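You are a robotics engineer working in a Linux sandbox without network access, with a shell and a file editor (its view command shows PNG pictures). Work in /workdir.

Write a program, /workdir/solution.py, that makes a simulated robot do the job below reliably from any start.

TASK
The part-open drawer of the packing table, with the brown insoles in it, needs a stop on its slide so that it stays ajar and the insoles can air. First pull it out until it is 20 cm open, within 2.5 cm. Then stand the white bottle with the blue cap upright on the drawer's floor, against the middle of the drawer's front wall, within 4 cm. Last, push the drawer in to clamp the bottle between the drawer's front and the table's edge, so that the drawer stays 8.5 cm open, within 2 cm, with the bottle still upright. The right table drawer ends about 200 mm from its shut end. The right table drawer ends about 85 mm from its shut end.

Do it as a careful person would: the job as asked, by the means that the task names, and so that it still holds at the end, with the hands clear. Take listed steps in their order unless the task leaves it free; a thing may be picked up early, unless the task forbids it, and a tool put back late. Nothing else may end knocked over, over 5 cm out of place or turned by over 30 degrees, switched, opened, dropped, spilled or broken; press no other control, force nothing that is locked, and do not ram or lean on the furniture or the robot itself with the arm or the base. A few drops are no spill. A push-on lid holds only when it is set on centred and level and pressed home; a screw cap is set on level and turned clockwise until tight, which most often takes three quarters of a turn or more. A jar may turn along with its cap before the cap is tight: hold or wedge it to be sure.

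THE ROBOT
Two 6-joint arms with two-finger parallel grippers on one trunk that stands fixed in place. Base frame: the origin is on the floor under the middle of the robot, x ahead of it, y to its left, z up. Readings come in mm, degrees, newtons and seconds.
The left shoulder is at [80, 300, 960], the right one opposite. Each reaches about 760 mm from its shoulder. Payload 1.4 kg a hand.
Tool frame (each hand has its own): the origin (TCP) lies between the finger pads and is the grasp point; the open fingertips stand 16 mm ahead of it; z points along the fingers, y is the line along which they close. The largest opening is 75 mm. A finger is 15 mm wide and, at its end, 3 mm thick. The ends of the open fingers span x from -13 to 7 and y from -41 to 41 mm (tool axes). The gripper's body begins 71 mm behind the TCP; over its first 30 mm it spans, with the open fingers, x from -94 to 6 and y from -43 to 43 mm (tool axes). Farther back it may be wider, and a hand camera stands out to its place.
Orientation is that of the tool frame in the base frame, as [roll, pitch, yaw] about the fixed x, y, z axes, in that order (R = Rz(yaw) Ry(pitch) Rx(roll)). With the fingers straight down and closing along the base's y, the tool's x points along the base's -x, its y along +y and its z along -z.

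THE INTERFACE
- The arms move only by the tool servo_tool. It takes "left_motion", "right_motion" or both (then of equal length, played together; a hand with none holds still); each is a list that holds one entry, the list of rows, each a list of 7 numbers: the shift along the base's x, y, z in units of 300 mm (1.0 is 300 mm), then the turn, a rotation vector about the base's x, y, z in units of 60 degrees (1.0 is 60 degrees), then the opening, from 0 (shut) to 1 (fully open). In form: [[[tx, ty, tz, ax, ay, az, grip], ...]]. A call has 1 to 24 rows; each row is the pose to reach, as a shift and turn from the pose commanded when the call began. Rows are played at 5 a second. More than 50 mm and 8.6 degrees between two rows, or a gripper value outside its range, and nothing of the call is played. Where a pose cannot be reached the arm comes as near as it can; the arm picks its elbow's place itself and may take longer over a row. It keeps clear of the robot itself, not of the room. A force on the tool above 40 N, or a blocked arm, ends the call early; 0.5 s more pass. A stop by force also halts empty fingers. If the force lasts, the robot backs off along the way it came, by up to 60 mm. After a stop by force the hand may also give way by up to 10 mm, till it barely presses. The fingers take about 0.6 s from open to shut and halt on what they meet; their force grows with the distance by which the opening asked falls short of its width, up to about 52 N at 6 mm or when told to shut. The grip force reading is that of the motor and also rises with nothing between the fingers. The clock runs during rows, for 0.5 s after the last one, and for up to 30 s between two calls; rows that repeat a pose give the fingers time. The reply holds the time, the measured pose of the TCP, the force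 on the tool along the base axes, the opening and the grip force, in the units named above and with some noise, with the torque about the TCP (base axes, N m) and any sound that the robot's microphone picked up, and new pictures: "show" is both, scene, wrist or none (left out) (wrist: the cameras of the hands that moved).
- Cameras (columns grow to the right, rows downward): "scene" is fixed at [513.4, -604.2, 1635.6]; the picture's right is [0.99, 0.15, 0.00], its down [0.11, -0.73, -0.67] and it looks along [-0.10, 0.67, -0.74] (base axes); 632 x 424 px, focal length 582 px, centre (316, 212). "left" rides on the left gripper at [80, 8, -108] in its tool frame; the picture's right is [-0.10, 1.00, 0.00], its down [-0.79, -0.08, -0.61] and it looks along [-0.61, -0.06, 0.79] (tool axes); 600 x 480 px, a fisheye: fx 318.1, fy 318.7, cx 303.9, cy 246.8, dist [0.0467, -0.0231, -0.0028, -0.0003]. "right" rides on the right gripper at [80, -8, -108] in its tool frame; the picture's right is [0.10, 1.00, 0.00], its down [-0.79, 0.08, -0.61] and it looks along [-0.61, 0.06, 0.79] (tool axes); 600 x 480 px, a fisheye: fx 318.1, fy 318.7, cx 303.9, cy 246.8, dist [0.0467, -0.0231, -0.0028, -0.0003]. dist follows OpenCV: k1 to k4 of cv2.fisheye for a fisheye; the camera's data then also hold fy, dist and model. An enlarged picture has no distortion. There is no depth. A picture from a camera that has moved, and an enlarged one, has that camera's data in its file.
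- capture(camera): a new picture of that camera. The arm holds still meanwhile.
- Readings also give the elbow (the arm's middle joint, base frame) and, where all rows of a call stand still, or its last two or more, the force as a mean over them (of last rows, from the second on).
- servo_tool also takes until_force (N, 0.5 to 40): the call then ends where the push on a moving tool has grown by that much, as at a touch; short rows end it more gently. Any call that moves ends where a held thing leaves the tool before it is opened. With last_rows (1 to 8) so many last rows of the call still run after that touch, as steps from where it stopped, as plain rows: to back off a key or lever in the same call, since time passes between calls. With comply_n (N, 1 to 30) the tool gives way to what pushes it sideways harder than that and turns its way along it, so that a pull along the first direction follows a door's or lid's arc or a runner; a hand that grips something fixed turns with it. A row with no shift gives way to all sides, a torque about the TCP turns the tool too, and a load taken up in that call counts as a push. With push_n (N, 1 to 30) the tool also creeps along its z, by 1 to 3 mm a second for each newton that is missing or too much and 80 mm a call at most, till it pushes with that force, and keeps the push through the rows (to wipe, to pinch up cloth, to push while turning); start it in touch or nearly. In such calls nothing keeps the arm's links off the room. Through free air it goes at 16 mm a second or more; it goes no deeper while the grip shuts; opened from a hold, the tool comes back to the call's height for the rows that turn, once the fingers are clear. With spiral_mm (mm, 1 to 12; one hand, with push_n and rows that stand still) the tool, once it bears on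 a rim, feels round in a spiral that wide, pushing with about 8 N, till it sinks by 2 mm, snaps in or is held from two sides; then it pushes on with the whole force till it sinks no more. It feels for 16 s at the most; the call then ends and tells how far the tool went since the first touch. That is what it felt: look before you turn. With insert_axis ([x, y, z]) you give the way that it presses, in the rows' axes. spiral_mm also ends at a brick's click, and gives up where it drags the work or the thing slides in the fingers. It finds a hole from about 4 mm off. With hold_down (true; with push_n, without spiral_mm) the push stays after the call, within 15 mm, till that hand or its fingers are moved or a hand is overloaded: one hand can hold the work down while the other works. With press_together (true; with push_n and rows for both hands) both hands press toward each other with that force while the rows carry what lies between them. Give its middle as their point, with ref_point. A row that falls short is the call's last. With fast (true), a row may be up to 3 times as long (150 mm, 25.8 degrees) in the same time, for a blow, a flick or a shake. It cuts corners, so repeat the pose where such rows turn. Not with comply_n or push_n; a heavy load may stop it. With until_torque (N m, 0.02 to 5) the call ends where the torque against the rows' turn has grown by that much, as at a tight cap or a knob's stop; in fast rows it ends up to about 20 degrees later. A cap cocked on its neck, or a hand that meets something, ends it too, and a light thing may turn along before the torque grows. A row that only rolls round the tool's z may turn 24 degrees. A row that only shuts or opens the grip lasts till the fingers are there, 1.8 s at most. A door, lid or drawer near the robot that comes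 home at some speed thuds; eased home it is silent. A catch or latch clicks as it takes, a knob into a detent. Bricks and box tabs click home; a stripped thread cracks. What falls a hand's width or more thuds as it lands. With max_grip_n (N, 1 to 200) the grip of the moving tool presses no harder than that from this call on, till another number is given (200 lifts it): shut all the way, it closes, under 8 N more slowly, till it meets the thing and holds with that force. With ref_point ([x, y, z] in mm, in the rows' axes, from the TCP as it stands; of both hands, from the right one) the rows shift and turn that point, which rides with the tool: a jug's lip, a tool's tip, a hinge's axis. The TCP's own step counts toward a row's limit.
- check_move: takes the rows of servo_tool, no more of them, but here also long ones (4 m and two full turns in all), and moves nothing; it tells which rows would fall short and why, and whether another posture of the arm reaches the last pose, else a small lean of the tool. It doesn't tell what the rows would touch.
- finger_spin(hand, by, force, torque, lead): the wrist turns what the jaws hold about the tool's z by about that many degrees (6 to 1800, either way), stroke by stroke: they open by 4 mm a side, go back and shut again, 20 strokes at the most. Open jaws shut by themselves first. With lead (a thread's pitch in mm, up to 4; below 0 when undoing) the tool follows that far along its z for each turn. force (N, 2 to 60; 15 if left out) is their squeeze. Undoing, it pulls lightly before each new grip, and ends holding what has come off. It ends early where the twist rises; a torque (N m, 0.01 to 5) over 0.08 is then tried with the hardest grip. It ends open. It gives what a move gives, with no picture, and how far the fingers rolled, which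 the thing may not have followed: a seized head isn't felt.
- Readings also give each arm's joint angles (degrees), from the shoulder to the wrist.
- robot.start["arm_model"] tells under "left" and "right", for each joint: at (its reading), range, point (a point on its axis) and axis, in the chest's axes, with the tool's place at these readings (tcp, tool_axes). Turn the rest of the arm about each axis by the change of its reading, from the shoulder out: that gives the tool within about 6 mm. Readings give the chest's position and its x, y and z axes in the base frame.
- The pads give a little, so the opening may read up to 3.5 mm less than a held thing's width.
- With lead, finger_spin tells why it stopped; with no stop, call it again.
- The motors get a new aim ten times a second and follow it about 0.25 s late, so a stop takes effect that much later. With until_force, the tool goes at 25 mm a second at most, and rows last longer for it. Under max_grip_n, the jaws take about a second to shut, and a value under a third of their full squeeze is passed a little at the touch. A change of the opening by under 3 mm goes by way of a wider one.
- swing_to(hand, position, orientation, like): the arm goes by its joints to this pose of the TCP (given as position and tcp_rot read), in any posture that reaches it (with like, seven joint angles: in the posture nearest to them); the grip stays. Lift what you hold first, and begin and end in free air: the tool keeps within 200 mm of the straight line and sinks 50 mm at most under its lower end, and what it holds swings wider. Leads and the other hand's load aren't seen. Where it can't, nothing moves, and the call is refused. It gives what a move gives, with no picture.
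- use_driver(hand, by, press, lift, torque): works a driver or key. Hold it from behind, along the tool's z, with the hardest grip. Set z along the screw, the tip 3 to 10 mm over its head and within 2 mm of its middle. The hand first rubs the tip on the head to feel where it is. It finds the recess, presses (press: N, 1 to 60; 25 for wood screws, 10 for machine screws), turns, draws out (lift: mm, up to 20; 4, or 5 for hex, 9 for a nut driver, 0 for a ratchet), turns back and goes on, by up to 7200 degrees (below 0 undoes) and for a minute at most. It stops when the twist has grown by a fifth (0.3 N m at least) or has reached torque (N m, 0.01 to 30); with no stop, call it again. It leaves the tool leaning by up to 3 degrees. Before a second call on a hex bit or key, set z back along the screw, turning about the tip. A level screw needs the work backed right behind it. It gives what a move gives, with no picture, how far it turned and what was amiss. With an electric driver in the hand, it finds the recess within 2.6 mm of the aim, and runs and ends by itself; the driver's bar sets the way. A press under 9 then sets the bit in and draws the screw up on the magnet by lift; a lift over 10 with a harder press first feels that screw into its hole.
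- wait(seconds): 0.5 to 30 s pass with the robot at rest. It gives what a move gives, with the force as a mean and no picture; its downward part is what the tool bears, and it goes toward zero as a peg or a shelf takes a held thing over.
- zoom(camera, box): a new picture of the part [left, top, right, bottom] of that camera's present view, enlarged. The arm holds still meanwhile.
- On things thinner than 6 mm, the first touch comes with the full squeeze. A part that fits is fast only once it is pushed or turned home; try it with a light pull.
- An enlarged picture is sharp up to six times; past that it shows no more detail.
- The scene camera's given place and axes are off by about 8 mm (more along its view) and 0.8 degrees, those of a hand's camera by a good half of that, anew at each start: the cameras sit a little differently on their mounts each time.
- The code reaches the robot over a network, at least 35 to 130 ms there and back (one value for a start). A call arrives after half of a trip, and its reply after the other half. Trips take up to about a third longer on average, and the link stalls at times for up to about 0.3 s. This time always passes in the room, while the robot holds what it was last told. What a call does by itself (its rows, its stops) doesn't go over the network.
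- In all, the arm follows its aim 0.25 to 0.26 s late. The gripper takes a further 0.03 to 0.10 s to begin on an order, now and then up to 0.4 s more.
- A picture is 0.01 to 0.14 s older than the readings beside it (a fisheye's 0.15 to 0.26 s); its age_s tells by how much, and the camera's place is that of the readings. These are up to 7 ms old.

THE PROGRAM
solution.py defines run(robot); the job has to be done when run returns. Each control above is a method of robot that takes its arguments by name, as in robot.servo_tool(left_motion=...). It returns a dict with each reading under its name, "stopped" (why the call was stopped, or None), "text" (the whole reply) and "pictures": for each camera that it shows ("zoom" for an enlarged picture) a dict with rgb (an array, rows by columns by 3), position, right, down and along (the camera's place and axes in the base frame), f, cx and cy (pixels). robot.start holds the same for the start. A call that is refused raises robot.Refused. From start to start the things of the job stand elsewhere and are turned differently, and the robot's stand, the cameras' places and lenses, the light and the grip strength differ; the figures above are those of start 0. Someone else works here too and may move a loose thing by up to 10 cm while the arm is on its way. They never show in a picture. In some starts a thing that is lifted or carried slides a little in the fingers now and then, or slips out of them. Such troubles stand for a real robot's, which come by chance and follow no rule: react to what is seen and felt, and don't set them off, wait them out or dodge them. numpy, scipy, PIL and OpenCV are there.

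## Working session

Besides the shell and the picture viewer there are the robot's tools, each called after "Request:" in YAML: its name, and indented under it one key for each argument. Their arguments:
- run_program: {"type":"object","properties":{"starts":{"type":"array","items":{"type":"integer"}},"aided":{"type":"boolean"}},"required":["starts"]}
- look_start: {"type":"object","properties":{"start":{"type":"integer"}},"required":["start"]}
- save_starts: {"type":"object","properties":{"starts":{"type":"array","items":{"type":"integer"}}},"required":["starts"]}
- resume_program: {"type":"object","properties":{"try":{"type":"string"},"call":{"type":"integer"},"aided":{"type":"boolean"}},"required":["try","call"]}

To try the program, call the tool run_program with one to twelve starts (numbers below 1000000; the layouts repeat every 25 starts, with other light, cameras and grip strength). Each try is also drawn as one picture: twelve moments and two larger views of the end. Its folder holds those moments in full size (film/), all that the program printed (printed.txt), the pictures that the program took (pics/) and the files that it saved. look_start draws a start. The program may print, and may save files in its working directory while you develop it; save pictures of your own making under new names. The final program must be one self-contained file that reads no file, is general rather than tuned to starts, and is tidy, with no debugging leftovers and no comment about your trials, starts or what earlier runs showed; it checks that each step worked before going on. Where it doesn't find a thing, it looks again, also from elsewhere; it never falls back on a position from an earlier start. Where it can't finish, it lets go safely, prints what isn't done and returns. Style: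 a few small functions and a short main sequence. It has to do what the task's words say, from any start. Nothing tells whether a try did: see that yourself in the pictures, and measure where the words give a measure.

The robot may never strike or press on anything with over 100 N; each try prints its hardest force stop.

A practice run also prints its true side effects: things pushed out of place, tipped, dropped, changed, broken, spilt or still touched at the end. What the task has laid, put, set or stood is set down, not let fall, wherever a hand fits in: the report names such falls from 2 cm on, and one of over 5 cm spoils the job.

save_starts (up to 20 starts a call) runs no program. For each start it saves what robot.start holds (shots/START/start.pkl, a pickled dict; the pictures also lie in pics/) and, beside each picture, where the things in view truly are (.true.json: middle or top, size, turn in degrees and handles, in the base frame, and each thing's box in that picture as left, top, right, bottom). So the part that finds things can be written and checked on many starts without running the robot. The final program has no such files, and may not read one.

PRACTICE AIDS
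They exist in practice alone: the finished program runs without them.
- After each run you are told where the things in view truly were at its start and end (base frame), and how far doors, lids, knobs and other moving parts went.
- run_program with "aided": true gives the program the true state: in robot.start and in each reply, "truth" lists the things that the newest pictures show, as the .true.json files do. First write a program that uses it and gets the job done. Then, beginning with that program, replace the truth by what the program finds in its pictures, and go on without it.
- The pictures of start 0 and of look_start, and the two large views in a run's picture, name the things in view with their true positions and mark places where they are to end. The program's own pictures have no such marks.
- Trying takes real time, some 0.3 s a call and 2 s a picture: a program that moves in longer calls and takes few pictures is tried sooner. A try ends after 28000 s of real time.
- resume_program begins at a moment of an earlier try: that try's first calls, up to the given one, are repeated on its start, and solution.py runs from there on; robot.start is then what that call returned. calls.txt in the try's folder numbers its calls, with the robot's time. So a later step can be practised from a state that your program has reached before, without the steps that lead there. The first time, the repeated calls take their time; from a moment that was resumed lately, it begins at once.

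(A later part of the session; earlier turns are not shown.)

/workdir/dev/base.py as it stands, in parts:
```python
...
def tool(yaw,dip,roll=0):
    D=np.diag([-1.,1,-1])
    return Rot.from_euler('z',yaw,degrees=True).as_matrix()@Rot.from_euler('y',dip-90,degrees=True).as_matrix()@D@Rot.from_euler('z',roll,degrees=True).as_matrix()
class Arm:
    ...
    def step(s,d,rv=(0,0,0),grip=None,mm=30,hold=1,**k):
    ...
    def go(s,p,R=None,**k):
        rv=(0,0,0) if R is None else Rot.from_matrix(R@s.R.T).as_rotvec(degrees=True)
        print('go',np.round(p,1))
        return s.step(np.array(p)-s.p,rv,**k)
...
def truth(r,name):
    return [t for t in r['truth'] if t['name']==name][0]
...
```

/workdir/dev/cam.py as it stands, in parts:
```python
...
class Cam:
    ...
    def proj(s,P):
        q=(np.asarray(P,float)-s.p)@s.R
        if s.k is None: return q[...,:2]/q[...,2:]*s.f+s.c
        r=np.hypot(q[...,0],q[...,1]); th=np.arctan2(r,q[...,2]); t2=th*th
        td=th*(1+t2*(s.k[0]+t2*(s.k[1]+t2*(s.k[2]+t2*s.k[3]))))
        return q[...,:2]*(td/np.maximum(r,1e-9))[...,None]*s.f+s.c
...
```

View /workdir/pics/a.png

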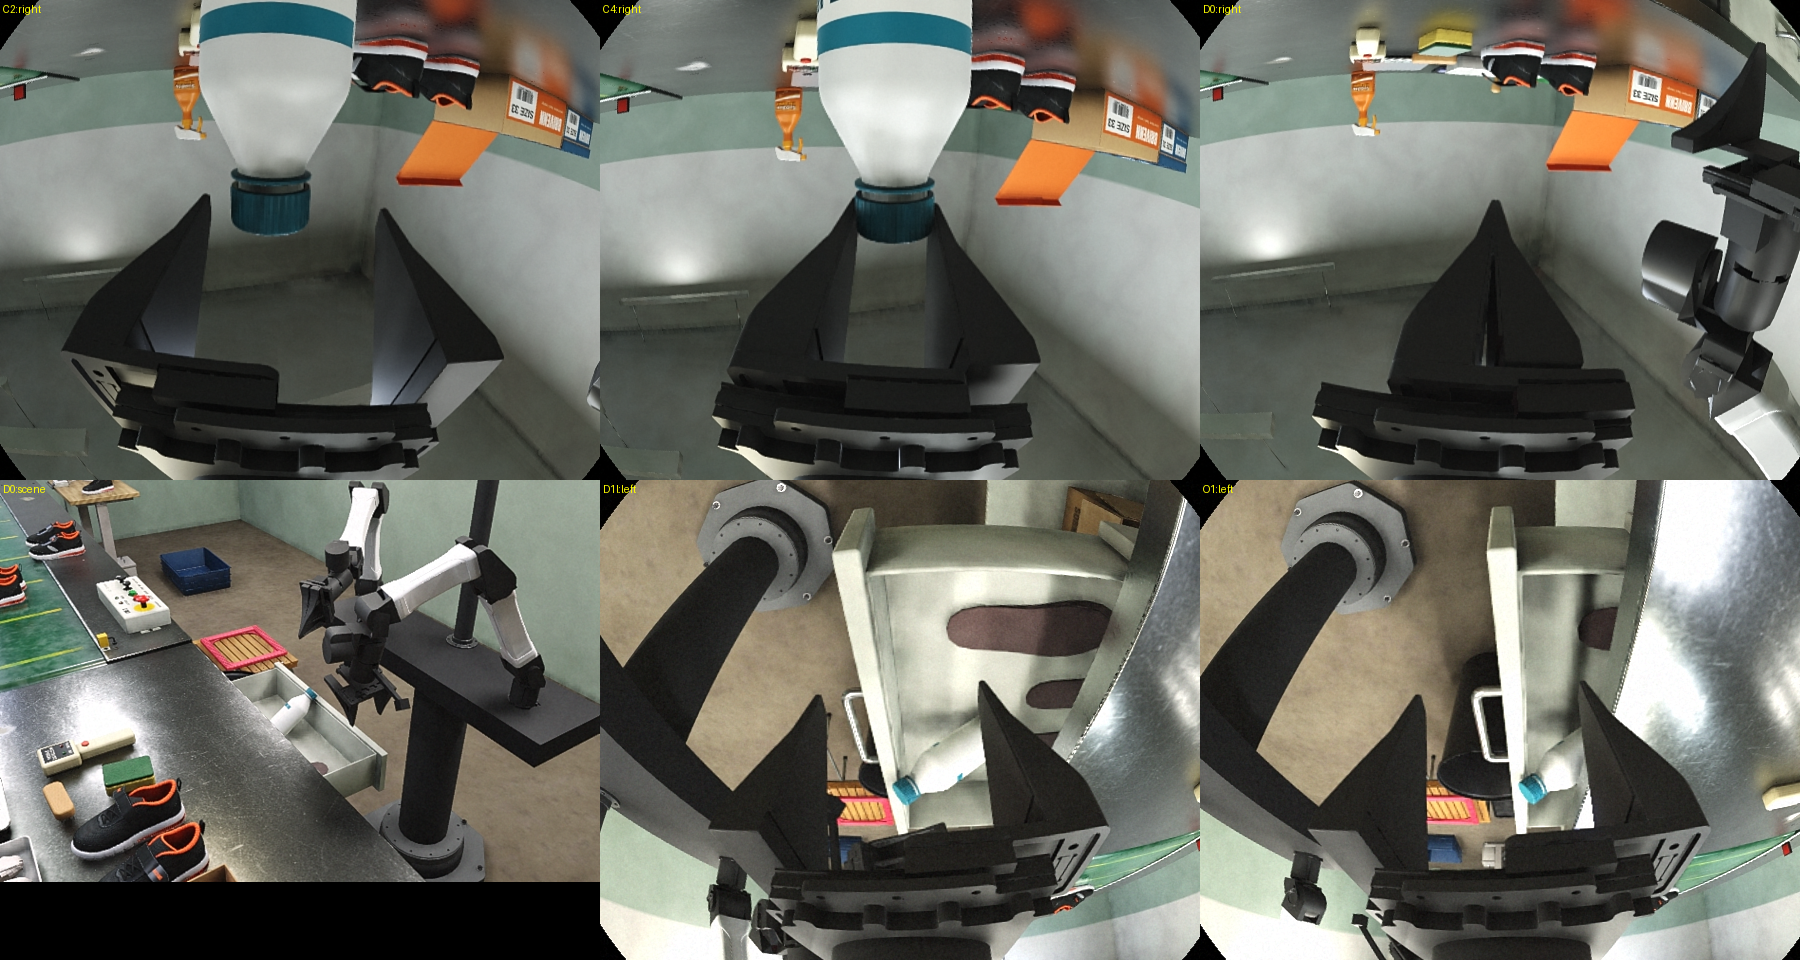

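```bash
cd /workdir; grep -h stopped runs/006_start1/printed.txt | sed 's/.*stopped/stopped/'; for s in 3 12 21 8; do echo == $s; grep -E '^right|sole wash' runs/006_start$s/printed.txt | sed -n '7,22p' | sed -e 's/q \[.*\]//' -e "s/'name': 'sole wash bottle', //" -e "s/'size': \[56.0, 56.0, 158.0\], //" | cut -c1-150 | grep -v 'gap 7'; done; sed -n '15,28p' runs/006_start1/calls.txt
```

```text
stopped in row 9 (right hand): the held thing left the tool; the commanded pose is now the measured one
== 3
right t 35.7 p [701.6, 24.0, 992.0] rot [179.7, 74.9, -153.5] F [-0.3, 0.0, 0.3] gap 31.2 32.9  None
right t 37.8 p [702.8, 26.5, 1007.1] rot [179.9, 70.9, -153.2] F [-2.6, -1.8, -0.5] gap 31.2 32.6  None
{'centre': [699.0, 24.0, 931.0], 'yaw': -157.0, 'tilt': 4, 'foot_top_z': [850.0, 1011.0]}
right t 41.0 p [538.4, 79.5, 1000.1] rot [-173.5, 72.7, -147.9] F [4.9, 4.4, -1.8] gap 31.2 32.9  None
right t 42.0 p [538.5, 80.3, 1013.5] rot [-179.6, 74.9, -155.3] F [6.2, 3.5, -2.2] gap 31.2 32.9  None
{'centre': [538.0, 81.0, 939.0], 'yaw': -160.0, 'tilt': 0, 'foot_top_z': [860.0, 1018.0]}
right t 44.9 p [520.8, 78.5, 890.9] rot [178.6, 76.5, -156.4] F [-0.3, -0.9, -0.6] gap 31.2 32.4  None
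right t 45.9 p [519.6, 76.0, 866.4] rot [-178.9, 74.4, -154.1] F [-4.3, -3.1, -1.2] gap 31.2 32.4  None
{'centre': [519.0, 77.0, 793.0], 'yaw': -159.0, 'tilt': 0, 'foot_top_z': [714.0, 872.0]}
right t 47.2 p [516.1, 82.3, 870.7] rot [178.7, 75.7, -155.9] F [1.5, 0.8, -0.7] gap 30.9 32.1  None
right t 48.2 p [510.3, 79.7, 863.8] rot [-179.3, 74.8, -154.5] F [0.6, 0.4, 0.3] gap 30.9 33.0  None
{'centre': [511.0, 80.0, 790.0], 'yaw': -159.0, 'tilt': 0, 'foot_top_z': [711.0, 870.0]}
right t 50.0 p [510.5, 80.8, 856.5] rot [179.8, 75.5, -155.4] F [0.9, 0.5, 0.5] gap 30.9 32.0  None
right t 51.6 p [513.5, 83.1, 856.4] rot [176.0, 77.7, -159.2] F [-1.5, -1.6, 1.7] gap 30.9 32.7  None
{'centre': [516.0, 87.0, 784.0], 'yaw': -159.0, 'tilt': 3, 'foot_top_z': [703.0, 865.0]}
== 12
right t 35.5 p [667.2, -41.1, 993.9] rot [-179.5, 75.2, -156.6] F [-2.4, -0.4, 0.7] gap 30.1 36.6  None
right t 37.5 p [666.3, -41.8, 1008.1] rot [-179.6, 70.8, -156.7] F [-6.3, -2.9, -3.5] gap 30.1 36.5  None
{'centre': [660.0, -44.0, 933.0], 'yaw': 175.0, 'tilt': 5, 'foot_top_z': [851.0, 1014.0]}
right t 40.8 p [491.9, 29.9, 1007.5] rot [-175.5, 73.5, -150.2] F [5.6, 4.8, -0.5] gap 30.1 36.6  None
right t 41.8 p [489.4, 29.9, 1015.6] rot [-179.0, 75.2, -154.0] F [1.2, 0.0, -2.1] gap 30.1 36.1  None
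{'centre': [489.0, 26.0, 940.0], 'yaw': 177.0, 'tilt': 1, 'foot_top_z': [861.0, 1020.0]}
right t 44.6 p [471.9, 27.7, 884.7] rot [179.9, 76.0, -155.1] F [-0.3, -0.4, -0.2] gap 30.1 36.1  None
right t 45.6 p [470.4, 26.3, 865.9] rot [-178.8, 74.4, -154.0] F [-2.4, -4.2, 0.2] gap 30.1 36.6  None
{'centre': [470.0, 21.0, 792.0], 'yaw': 177.0, 'tilt': 1, 'foot_top_z': [712.0, 871.0]}
right t 46.9 p [466.3, 33.5, 869.6] rot [178.5, 75.3, -156.4] F [3.0, 1.7, -2.4] gap 30.1 36.5  None
right t 47.8 p [460.8, 29.8, 862.9] rot [-179.8, 74.5, -155.0] F [2.6, 1.4, -2.5] gap 30.1 36.1  None
{'centre': [461.0, 25.0, 789.0], 'yaw': 177.0, 'tilt': 1, 'foot_top_z': [709.0, 868.0]}
right t 49.5 p [461.8, 31.1, 857.6] rot [178.6, 75.6, -156.5] F [0.3, 1.0, 0.8] gap 30.1 36.9  None
right t 51.1 p [465.1, 34.4, 857.7] rot [173.3, 78.2, -161.7] F [-0.1, -1.5, 3.6] gap 30.1 36.4  None
{'centre': [469.0, 33.0, 784.0], 'yaw': 177.0, 'tilt': 4, 'foot_top_z': [703.0, 865.0]}
== 21
right t 36.2 p [657.3, -88.3, 992.3] rot [-179.2, 75.2, -159.9] F [-2.7, -0.7, -0.3] gap 30.4 39.1  None
right t 38.2 p [655.0, -88.8, 1001.5] rot [-179.4, 69.8, -160.0] F [-5.8, -2.4, -5.1] gap 30.4 38.5  None
{'centre': [646.0, -89.0, 927.0], 'yaw': 98.0, 'tilt': 6, 'foot_top_z': [844.0, 1009.0]}
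right t 41.6 p [492.8, -19.5, 1018.1] rot [-176.2, 74.8, -150.9] F [4.8, 3.0, -1.4] gap 30.4 38.8  None
right t 42.6 p [489.6, -21.0, 1014.8] rot [-179.3, 74.8, -154.6] F [4.4, 3.1, -1.6] gap 30.4 38.6  None
{'centre': [487.0, -19.0, 941.0], 'yaw': 103.0, 'tilt': 2, 'foot_top_z': [861.0, 1021.0]}
right t 45.4 p [471.5, -23.4, 883.4] rot [179.2, 76.2, -155.6] F [0.9, 0.9, -1.1] gap 30.4 38.4  None
right t 46.4 p [470.0, -22.8, 867.6] rot [-178.7, 74.7, -153.8] F [-3.0, -2.6, -0.2] gap 30.4 38.4  None
{'centre': [470.0, -22.0, 794.0], 'yaw': 103.0, 'tilt': 2, 'foot_top_z': [714.0, 874.0]}
right t 47.8 p [467.4, -18.3, 870.8] rot [179.5, 75.6, -155.5] F [1.1, -0.1, -1.2] gap 30.4 38.8  None
right t 48.7 p [461.8, -20.0, 866.1] rot [179.7, 75.1, -155.3] F [0.9, -0.9, -1.3] gap 30.4 38.3  None
{'centre': [462.0, -18.0, 792.0], 'yaw': 103.0, 'tilt': 2, 'foot_top_z': [712.0, 872.0]}
right t 50.5 p [462.3, -19.1, 857.0] rot [178.8, 76.0, -156.1] F [-0.6, -0.9, 1.5] gap 30.4 38.3  None
right t 52.0 p [466.7, -15.2, 856.6] rot [174.7, 78.8, -160.1] F [-1.7, -2.7, 3.2] gap 30.4 38.2  None
{'centre': [471.0, -10.0, 784.0], 'yaw': 103.0, 'tilt': 4, 'foot_top_z': [703.0, 865.0]}
== 8
right t 37.1 p [716.5, -5.9, 994.5] rot [179.1, 75.3, -156.4] F [1.1, 0.7, 2.1] gap 30.7 38.9  None
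right t 39.2 p [716.2, -6.6, 1002.9] rot [179.6, 70.0, -156.2] F [-2.5, -1.3, -1.5] gap 30.4 38.3  None
{'centre': [711.0, -17.0, 926.0], 'yaw': -169.0, 'tilt': 6, 'foot_top_z': [845.0, 1008.0]}
right t 42.6 p [538.8, 29.7, 1007.1] rot [-175.3, 73.3, -150.1] F [4.8, 3.7, -1.7] gap 30.4 38.6  None
right t 43.6 p [538.1, 29.5, 1014.3] rot [-178.9, 75.2, -154.3] F [3.7, 2.7, -2.2] gap 30.4 38.8  None
{'centre': [541.0, 24.0, 937.0], 'yaw': -168.0, 'tilt': 0, 'foot_top_z': [858.0, 1017.0]}
right t 46.5 p [519.3, 27.7, 888.4] rot [178.5, 76.2, -156.6] F [0.1, 0.1, -0.2] gap 30.4 38.5  None
right t 47.6 p [517.9, 28.2, 865.9] rot [-179.8, 74.5, -154.8] F [-3.8, -3.2, -1.1] gap 30.4 38.3  None
{'centre': [521.0, 21.0, 790.0], 'yaw': -168.0, 'tilt': 1, 'foot_top_z': [711.0, 870.0]}
right t 49.0 p [513.4, 32.8, 867.5] rot [179.3, 75.2, -155.5] F [1.8, 0.4, -1.7] gap 30.4 38.1  None
right t 50.1 p [508.6, 29.1, 861.2] rot [-179.4, 74.5, -154.5] F [2.6, 1.5, -3.0] gap 30.4 38.1  None
{'centre': [511.0, 21.0, 785.0], 'yaw': -168.0, 'tilt': 1, 'foot_top_z': [705.0, 864.0]}
right t 51.9 p [510.2, 29.9, 858.6] rot [179.1, 75.8, -155.9] F [-0.8, 0.3, 2.0] gap 30.4 38.2  None
right t 53.6 p [513.4, 32.3, 858.9] rot [175.5, 78.3, -159.5] F [-1.0, -0.8, 2.5] gap 30.4 38.0  None
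{'centre': [521.0, 29.0, 784.0], 'yaw': -168.0, 'tilt': 3, 'foot_top_z': [703.0, 865.0]}
15 27.9 s servo_tool
16 28.9 s servo_tool
17 30.4 s servo_tool
18 31.4 s servo_tool
19 32.6 s servo_tool
20 33.7 s servo_tool
21 36.7 s servo_tool
22 38.7 s servo_tool
23 41.0 s servo_tool
24 42.4 s servo_tool
25 45.3 s servo_tool
26 46.3 s servo_tool
27 46.4 s capture
28 47.9 s servo_tool
```

```bash
cd /workdir; python3 - <<'E'
s=open('dev/base.py').read()
s=s.replace("LOG=[]","LOG=[]\n_F=open('trace.txt','w')\ndef print(*a):\n    _F.write(' '.join(map(str,a))+'\\n'); _F.flush()")
open('dev/base.py','w').write(s)
E
cat > dev/e4.py <<'E'
def bt(robot):
    r=robot.capture(camera='scene'); t=truth(r,'sole wash bottle'); print('   true',t['centre'],t['tilt'])
def run(robot):
    b=np.array(truth(robot.start,'sole wash bottle')['centre'])
    R=Arm(robot,'right')
    def look(a,name,p,Rm,**k):
        a.go(p,Rm,**k); a.go(p,Rm)
    yaw=np.degrees(np.arctan2(b[1]+300,b[0]-60)); G=tool(yaw,15); u=np.array([np.cos(np.radians(yaw)),np.sin(np.radians(yaw)),0])
    cap=np.array([b[0],b[1],ZG])+u*DEEP
    look(R,'C0',cap-u*130,G); bt(robot)
    look(R,'C2',cap,G)
    R.step([0,0,0],grip=0,hold=4)
    R.step([5,2,45],mm=8); bt(robot)
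    for i in range(6):
        R.step([-20,8,0],mm=10); bt(robot)
        if R.r['right_finger_gap']<10: break
E
(cat dev/base.py; echo "ZG=992; DEEP=4"; cat dev/e4.py) > solution.py
```

```text
(no output)
```

Request:
run_program:
  starts: [1,15]
  aided: true

```text
start 1: the program ran to its end; ended at 14 s after 12 calls; force stops 0; side effects: wash bottle was dropped, not set down; picture: runs/007_start1/film.png
truly, at the start (base frame, mm): right table drawer middle [609.0, -20.0, 732.0], slid to 140.0 (shut 0.0, open 340.0); sole wash bottle middle [638.0, -59.0, 919.0], turned -13.0 degrees; lid middle [638.0, -59.0, 993.0], turned -13.0 degrees; right insole middle [645.0, 99.0, 709.0], turned -92.0 degrees; right insole middle [651.0, 101.0, 706.0], turned -89.0 degrees; emergency stop button middle [679.0, -622.0, 929.0], slid to 0.0 (shut 0.0, open 8.0); left insole middle [752.0, -129.0, 706.0], turned -90.0 degrees
truly, at the end (base frame, mm): right table drawer middle [608.0, -20.0, 732.0], slid to 140.5 (shut 0.0, open 340.0); sole wash bottle middle [564.0, -36.0, 785.0], turned -11.0 degrees; lid middle [577.0, -34.0, 859.0], turned -11.0 degrees; right insole middle [644.0, 99.0, 709.0], turned -92.0 degrees; left insole middle [758.0, -11.0, 706.0], turned -90.0 degrees; left insole middle [752.0, -129.0, 706.0], turned -90.0 degrees; sponge middle [940.0, 60.0, 856.0]; detector power button middle [992.0, -70.0, 872.0], slid to -0.0 (shut 0.0, open 3.0); small right shoe strap middle [976.0, 155.0, 910.0], turned to 22.0 degrees (shut 0.0, open 47.0); needle detector middle [988.0, -70.0, 857.0], turned -90.0 degrees; small right shoe tongue middle [959.0, 201.0, 908.0], turned to -50.0 degrees (shut 0.0, open -55.0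); small right shoe strap middle middle [981.0, 176.0, 918.0], turned to 17.9 degrees (shut 0.0, open 43.0)
truly, parts that move: right table drawer slides from 0 (shut) to 340 (open) mm: 140 at the start, 140 to 140.5 on the way, 140.5 at the end; emergency stop button slides from 0 (shut) to 8 (open) mm: 0 at the start, 0 to 0 on the way, 0 at the end; detector power button slides from 0 (shut) to 3 (open) mm: -0 at the start, -0 to -0 on the way, -0 at the end; small right shoe strap turns from 0 (shut) to 47 (open) degrees: 22 at the start, 22 to 22 on the way, 22 at the end; small right shoe tongue turns from 0 (shut) to -55 (open) degrees: -50 at the start, -50 to -50 on the way, -50 at the end; small right shoe strap middle turns from 0 (shut) to 43 (open) degrees: 17.9 at the start, 17.9 to 17.9 on the way, 17.9 at the end; small right shoe strap root turns from 0 (shut) to 33 (open) degrees: 8 at the start, 8 to 8 on the way, 8 at the end

start 15: the program ran to its end; ended at 21 s after 20 calls; force stops 0; side effects: wash bottle/cap is still touched; picture: runs/007_start15/film.png
truly, at the start (base frame, mm): right table drawer middle [559.0, 30.0, 732.0], slid to 140.0 (shut 0.0, open 340.0); sole wash bottle middle [616.0, -17.0, 919.0], turned 18.0 degrees; inside of the right drawer top [633.0, 30.0, 704.0], turned -90.0 degrees; right insole middle [595.0, 149.0, 709.0], turned -92.0 degrees; right insole middle [601.0, 151.0, 706.0], turned -89.0 degrees; emergency stop button middle [629.0, -572.0, 929.0], slid to 0.0 (shut 0.0, open 8.0); lid middle [616.0, -17.0, 993.0], turned 18.0 degrees; red stop button middle [629.0, -638.0, 912.0], slid to -0.0 (shut 0.0, open 4.0); left insole middle [702.0, -79.0, 706.0], turned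 -90.0 degrees; left insole middle [708.0, 39.0, 706.0], turned -90.0 degrees
truly, at the end (base frame, mm): right table drawer middle [559.0, 30.0, 732.0], slid to 140.0 (shut 0.0, open 340.0); sole wash bottle middle [492.0, 25.0, 929.0], turned 19.0 degrees; lid middle [497.0, 32.0, 1003.0], turned 19.0 degrees; right insole middle [595.0, 149.0, 709.0], turned -92.0 degrees; right insole middle [601.0, 151.0, 706.0], turned -89.0 degrees; left insole middle [708.0, 39.0, 706.0], turned -90.0 degrees; left insole middle [702.0, -79.0, 706.0], turned -90.0 degrees; sponge middle [890.0, 110.0, 856.0]
truly, parts that move: right table drawer slides from 0 (shut) to 340 (open) mm: 140 at the start, 140 to 140 on the way, 140 at the end; emergency stop button slides from 0 (shut) to 8 (open) mm: 0 at the start, 0 to 0 on the way, 0 at the end; red stop button slides from 0 (shut) to 4 (open) mm: -0 at the start, -0 to -0 on the way, -0 at the end; small right shoe strap turns from 0 (shut) to 47 (open) degrees: 22 at the start, 22 to 22 on the way, 22 at the end
```

```bash
cd /workdir; for d in runs/007*; do echo $d; grep -v '^go' $d/trace.txt | sed -e 's/q \[.*\]//' | cut -c1-170; done
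```

```text
runs/007_start1
right t 3.2 p [521.3, -107.1, 997.9] rot [178.3, 75.3, -158.9] F [-1.3, -0.8, 2.9] gap 75.1 0.1  None
right t 4.2 p [521.1, -107.7, 991.7] rot [-179.1, 75.0, -156.3] F [0.1, -0.8, 1.3] gap 75.1 0.1  None
   true [638.0, -59.0, 919.0] 0
right t 6.1 p [640.2, -60.0, 993.2] rot [-179.3, 75.3, -157.0] F [-9.9, -3.6, -1.7] gap 75.1 0.1  None
right t 7.2 p [642.0, -57.9, 991.2] rot [-179.4, 75.1, -157.0] F [-6.0, -1.9, -2.1] gap 75.1 0.1  None
right t 9.2 p [642.3, -57.6, 991.7] rot [-179.4, 74.9, -156.9] F [-3.3, -2.0, -0.4] gap 30.7 58.9  None
right t 11.2 p [641.1, -57.6, 1004.6] rot [-179.6, 70.1, -157.0] F [-4.4, -1.9, -3.0] gap 30.7 58.7  None
   true [629.0, -58.0, 932.0] 6
right t 12.7 p [623.4, -48.6, 994.9] rot [-179.4, 68.8, -156.1] F [6.1, 1.7, -1.3] gap 30.7 59.5  None
   true [610.0, -50.0, 921.0] 7
right t 14.2 p [606.9, -39.2, 1014.6] rot [-179.1, 71.9, -156.0] F [2.5, 0.8, -1.1] gap 0.0 0.0  None
   true [540.0, -33.0, 785.0] 7
runs/007_start15
right t 3.2 p [504.0, -74.0, 996.4] rot [178.3, 75.0, -154.5] F [0.3, -1.3, 2.1] gap 75.0 0.0  None
right t 4.3 p [504.1, -74.6, 992.3] rot [179.7, 75.5, -153.5] F [0.5, 0.4, 3.2] gap 75.0 0.0  None
   true [616.0, -17.0, 919.0] 0
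right t 6.3 p [617.1, -15.4, 992.2] rot [-179.2, 75.1, -152.4] F [-5.9, -3.1, -0.5] gap 75.0 0.1  None
right t 7.5 p [619.3, -15.3, 990.9] rot [-179.4, 75.0, -152.5] F [-5.2, -3.1, -0.5] gap 75.0 0.1  None
right t 9.5 p [619.9, -14.9, 991.7] rot [-179.1, 75.0, -151.9] F [-4.4, -2.9, -0.2] gap 30.5 54.5  None
right t 11.6 p [618.9, -15.6, 1003.1] rot [-179.3, 70.1, -152.2] F [-4.9, -1.3, -3.7] gap 30.5 53.8  None
   true [607.0, -18.0, 930.0] 6
right t 13.2 p [601.7, -7.7, 997.4] rot [-178.5, 68.8, -151.1] F [5.1, 2.6, -2.3] gap 30.5 54.0  None
   true [590.0, -13.0, 924.0] 7
right t 14.8 p [581.9, 0.4, 997.7] rot [-178.2, 68.8, -150.7] F [4.3, 2.4, -2.5] gap 30.5 54.5  None
   true [570.0, -6.0, 925.0] 7
right t 16.4 p [561.9, 7.8, 998.8] rot [-177.6, 68.9, -150.1] F [4.9, 2.8, -1.0] gap 30.5 54.1  None
   true [551.0, 2.0, 926.0] 7
right t 18.0 p [541.9, 15.6, 1000.0] rot [-177.0, 68.9, -149.5] F [5.2, 2.9, -1.8] gap 30.5 54.0  None
   true [531.0, 10.0, 927.0] 7
right t 19.6 p [521.6, 23.9, 1001.1] rot [-176.3, 69.0, -149.0] F [4.3, 3.3, -1.3] gap 30.5 53.9  None
   true [511.0, 18.0, 928.0] 7
right t 21.2 p [502.6, 31.2, 1002.0] rot [-175.8, 69.1, -148.4] F [4.1, 1.8, -2.3] gap 30.5 53.9  None
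   true [492.0, 25.0, 929.0] 7
```

```bash
cd /workdir; (cat dev/base.py; echo "ZG=938; DEEP=4"; cat dev/e4.py) > solution.py
```

```text
(no output)
```

Request:
run_program:
  starts: [1,15]
  aided: true

```text
start 1: the program ran to its end; ended at 17 s after 14 calls; force stops 0; side effects: wash bottle tipped; wash bottle was dropped, not set down; picture: runs/008_start1/film.png
truly, at the start (base frame, mm): right table drawer middle [609.0, -20.0, 732.0], slid to 140.0 (shut 0.0, open 340.0); sole wash bottle middle [638.0, -59.0, 919.0], turned -13.0 degrees; lid middle [638.0, -59.0, 993.0], turned -13.0 degrees; right insole middle [645.0, 99.0, 709.0], turned -92.0 degrees; right insole middle [651.0, 101.0, 706.0], turned -89.0 degrees; emergency stop button middle [679.0, -622.0, 929.0], slid to 0.0 (shut 0.0, open 8.0); left insole middle [752.0, -129.0, 706.0], turned -90.0 degrees
truly, at the end (base frame, mm): right table drawer middle [609.0, -20.0, 732.0], slid to 140.0 (shut 0.0, open 340.0); sole wash bottle middle [532.0, 64.0, 732.0], turned 13.0 degrees; lid middle [515.0, 137.0, 732.0], turned 13.0 degrees; right insole middle [651.0, 102.0, 709.0], turned -95.0 degrees; left insole middle [758.0, -11.0, 706.0], turned -90.0 degrees; left insole middle [753.0, -129.0, 706.0], turned -90.0 degrees; sponge middle [940.0, 60.0, 856.0]; detector power button middle [992.0, -70.0, 872.0], slid to -0.0 (shut 0.0, open 3.0); small right shoe strap middle [976.0, 155.0, 910.0], turned to 22.0 degrees (shut 0.0, open 47.0); needle detector middle [988.0, -70.0, 857.0], turned -90.0 degrees; small right shoe tongue middle [959.0, 201.0, 908.0], turned to -50.0 degrees (shut 0.0, open -55.0)
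truly, parts that move: right table drawer slides from 0 (shut) to 340 (open) mm: 140 at the start, 140 to 140 on the way, 140 at the end; emergency stop button slides from 0 (shut) to 8 (open) mm: 0 at the start, 0 to 0 on the way, 0 at the end; detector power button slides from 0 (shut) to 3 (open) mm: -0 at the start, -0 to -0 on the way, -0 at the end; small right shoe strap turns from 0 (shut) to 47 (open) degrees: 22 at the start, 22 to 22 on the way, 22 at the end; small right shoe tongue turns from 0 (shut) to -55 (open) degrees: -50 at the start, -50 to -50 on the way, -50 at the end; small right shoe strap middle turns from 0 (shut) to 43 (open) degrees: 17.9 at the start, 17.9 to 17.9 on the way, 17.9 at the end; small right shoe strap root turns from 0 (shut) to 33 (open) degrees: 8 at the start, 8 to 8 on the way, 8 at the end

start 15: the program ran to its end; ended at 20 s after 18 calls; force stops 0; side effects: wash bottle tipped; wash bottle was dropped, not set down; picture: runs/008_start15/film.png
truly, at the start (base frame, mm): right table drawer middle [559.0, 30.0, 732.0], slid to 140.0 (shut 0.0, open 340.0); sole wash bottle middle [616.0, -17.0, 919.0], turned 18.0 degrees; inside of the right drawer top [633.0, 30.0, 704.0], turned -90.0 degrees; right insole middle [595.0, 149.0, 709.0], turned -92.0 degrees; right insole middle [601.0, 151.0, 706.0], turned -89.0 degrees; emergency stop button middle [629.0, -572.0, 929.0], slid to 0.0 (shut 0.0, open 8.0); lid middle [616.0, -17.0, 993.0], turned 18.0 degrees; red stop button middle [629.0, -638.0, 912.0], slid to -0.0 (shut 0.0, open 4.0); left insole middle [702.0, -79.0, 706.0], turned -90.0 degrees; left insole middle [708.0, 39.0, 706.0], turned -90.0 degrees
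truly, at the end (base frame, mm): right table drawer middle [559.0, 30.0, 732.0], slid to 140.0 (shut 0.0, open 340.0); sole wash bottle middle [468.0, 115.0, 731.0], turned 12.0 degrees; lid middle [455.0, 188.0, 731.0], turned 12.0 degrees; right insole middle [592.0, 168.0, 709.0], turned -88.0 degrees; right insole middle [606.0, 144.0, 706.0], turned -93.0 degrees; left insole middle [708.0, 39.0, 706.0], turned -90.0 degrees; left insole middle [702.0, -79.0, 706.0], turned -90.0 degrees; sponge middle [890.0, 110.0, 856.0]; detector power button middle [942.0, -20.0, 872.0], slid to -0.0 (shut 0.0, open 3.0)
truly, parts that move: right table drawer slides from 0 (shut) to 340 (open) mm: 140 at the start, 140 to 140 on the way, 140 at the end; emergency stop button slides from 0 (shut) to 8 (open) mm: 0 at the start, 0 to 0 on the way, 0 at the end; red stop button slides from 0 (shut) to 4 (open) mm: -0 at the start, -0 to -0 on the way, -0 at the end; small right shoe strap turns from 0 (shut) to 47 (open) degrees: 22 at the start, 22 to 22 on the way, 22 at the end; detector power button slides from 0 (shut) to 3 (open) mm: -0 at the start, -0 to -0 on the way, -0 at the end
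```

```bash
cd /workdir; for d in runs/008*; do echo $d; grep -v '^go' $d/trace.txt | sed -e 's/q \[.*\]//' | cut -c1-170 | tail -n +5; done
```

```text
runs/008_start1
right t 7.2 p [641.8, -57.7, 935.7] rot [-179.7, 74.8, -157.3] F [-9.5, -3.5, 0.2] gap 75.1 0.1  None
right t 9.0 p [643.7, -58.8, 938.0] rot [-179.5, 74.9, -157.2] F [-2.9, -0.9, 0.6] gap 55.4 58.9  None
right t 11.0 p [642.0, -58.5, 941.0] rot [-179.7, 69.8, -157.3] F [-0.1, 0.7, -4.5] gap 55.4 59.1  None
   true [633.0, -54.0, 921.0] 7
right t 12.5 p [621.5, -50.5, 940.8] rot [-179.3, 68.9, -156.3] F [5.8, 1.8, -2.6] gap 55.4 58.9  None
   true [613.0, -48.0, 921.0] 8
right t 14.1 p [601.9, -43.3, 940.9] rot [-178.9, 68.7, -155.8] F [5.3, 2.4, -3.3] gap 55.4 58.1  None
   true [593.0, -41.0, 921.0] 8
right t 16.6 p [588.8, -33.4, 963.8] rot [179.8, 72.5, -157.6] F [0.2, 0.1, 0.3] gap 0.0 41.1  stopped in row 4 (right hand): the held thing left the tool; the commanded 
   true [532.0, 64.0, 732.0] 90
runs/008_start15
right t 7.4 p [619.6, -15.2, 936.8] rot [-179.5, 75.3, -152.5] F [-5.1, -2.8, 0.4] gap 75.0 0.0  None
right t 9.4 p [620.2, -15.2, 937.3] rot [-179.4, 74.9, -152.5] F [-3.2, -2.1, 0.5] gap 54.6 53.6  None
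right t 11.5 p [618.7, -16.1, 940.4] rot [-179.5, 69.8, -152.7] F [-0.1, -0.4, -4.9] gap 54.6 53.6  None
   true [612.0, -17.0, 921.0] 5
right t 13.1 p [599.1, -8.6, 941.4] rot [-178.5, 68.9, -151.3] F [6.4, 3.7, -2.7] gap 54.6 53.7  None
   true [592.0, -10.0, 922.0] 6
right t 14.7 p [579.0, -0.7, 942.9] rot [-178.0, 68.8, -150.8] F [7.4, 4.7, -1.9] gap 54.6 54.0  None
   true [572.0, -2.0, 923.0] 6
right t 16.3 p [559.4, 7.1, 943.8] rot [-177.3, 68.9, -150.2] F [3.4, 2.3, -3.0] gap 54.6 54.0  None
   true [553.0, 6.0, 924.0] 6
right t 17.9 p [539.4, 14.7, 944.4] rot [-176.6, 68.9, -149.5] F [3.8, 2.7, -2.1] gap 54.6 53.8  None
   true [533.0, 13.0, 925.0] 6
right t 20.1 p [527.1, 27.3, 973.5] rot [-178.2, 74.1, -151.1] F [0.4, 0.1, 0.5] gap 0.0 41.7  stopped in row 4 (right hand): the held thing left the tool; the commanded 
   true [468.0, 115.0, 731.0] 90
```

```bash
cd /workdir; python3 - <<'E'
import sys; sys.path.insert(0,'dev')
from cam import *
np.set_printoptions(precision=1,suppress=True)
tiles=[]
for s in range(25):
    st=pickle.load(open(f'shots/{s}/start.pkl','rb'))
    for h in ('left','right'):
        c=Cam(st['pictures'][h]); R=Rot.from_euler('xyz',st[h+'_tcp_rot'],degrees=True).as_matrix(); p=np.array(st[h+'_position'])
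        if s<8: print(s,h,c.f,c.c,(c.p-p)@R,np.round(c.R[:,2]@R,2)*100,c.rgb.shape)
        if h=='left' and s<18:
            im=cv2.resize((255*(c.rgb/255.)**.6).astype(np.uint8)[160:300,180:430],None,fx=2.4,fy=2.4,interpolation=cv2.INTER_CUBIC)
            for y in(-37.5,37.5):
                for x in (7,-13,0):
                  for z in (16,0):
                    u=(c.proj(p+R@[x,y,z])-[180,160])*2.4; cv2.circle(im,tuple(int(v) for v in u),2,(255,0,0) if z else (0,255,0),-1)
            tiles.append(im)
cv2.imwrite('pics/a.png',np.vstack([np.hstack(tiles[i:i+3]) for i in range(0,15,3)])[:,:,::-1])
E
```

```text
0 left [318.1 318.7] [303.9 246.8] [  78.7    8.3 -107.8] [-61.  -6.  79.] (480, 600, 3)
0 right [318.1 318.7] [303.9 246.8] [  79.    -8.  -107.9] [-61.   6.  79.] (480, 600, 3)
1 left [318.1 318.7] [303.9 246.8] [  80.3    7.6 -107.7] [-61.  -6.  79.] (480, 600, 3)
1 right [318.1 318.7] [303.9 246.8] [  80.1   -7.7 -108.2] [-61.   6.  79.] (480, 600, 3)
2 left [318.1 318.7] [303.9 246.8] [  80.5    7.  -107.7] [-61.  -6.  79.] (480, 600, 3)
2 right [318.1 318.7] [303.9 246.8] [  80.8   -7.5 -107.8] [-61.   6.  79.] (480, 600, 3)
3 left [318.1 318.7] [303.9 246.8] [  80.     8.5 -107.5] [-61.  -6.  79.] (480, 600, 3)
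3 right [318.1 318.7] [303.9 246.8] [  79.7   -7.8 -108.1] [-61.   6.  79.] (480, 600, 3)
4 left [318.1 318.7] [303.9 246.8] [  79.6    8.7 -107.6] [-61.  -6.  79.] (480, 600, 3)
4 right [318.1 318.7] [303.9 246.8] [  78.9   -8.1 -108. ] [-61.   6.  79.] (480, 600, 3)
5 left [318.1 318.7] [303.9 246.8] [  80.4    7.5 -108.1] [-61.  -6.  79.] (480, 600, 3)
5 right [318.1 318.7] [303.9 246.8] [  80.2   -7.3 -107.6] [-61.   6.  79.] (480, 600, 3)
6 left [318.1 318.7] [303.9 246.8] [  80.9    7.9 -107.5] [-61.  -6.  79.] (480, 600, 3)
6 right [318.1 318.7] [303.9 246.8] [  79.7   -7.1 -107.6] [-61.   6.  79.] (480, 600, 3)
7 left [318.1 318.7] [303.9 246.8] [  80.     8.3 -107.5] [-61.  -6.  79.] (480, 600, 3)
7 right [318.1 318.7] [303.9 246.8] [  79.5   -7.7 -108. ] [-61.   6.  79.] (480, 600, 3)
```

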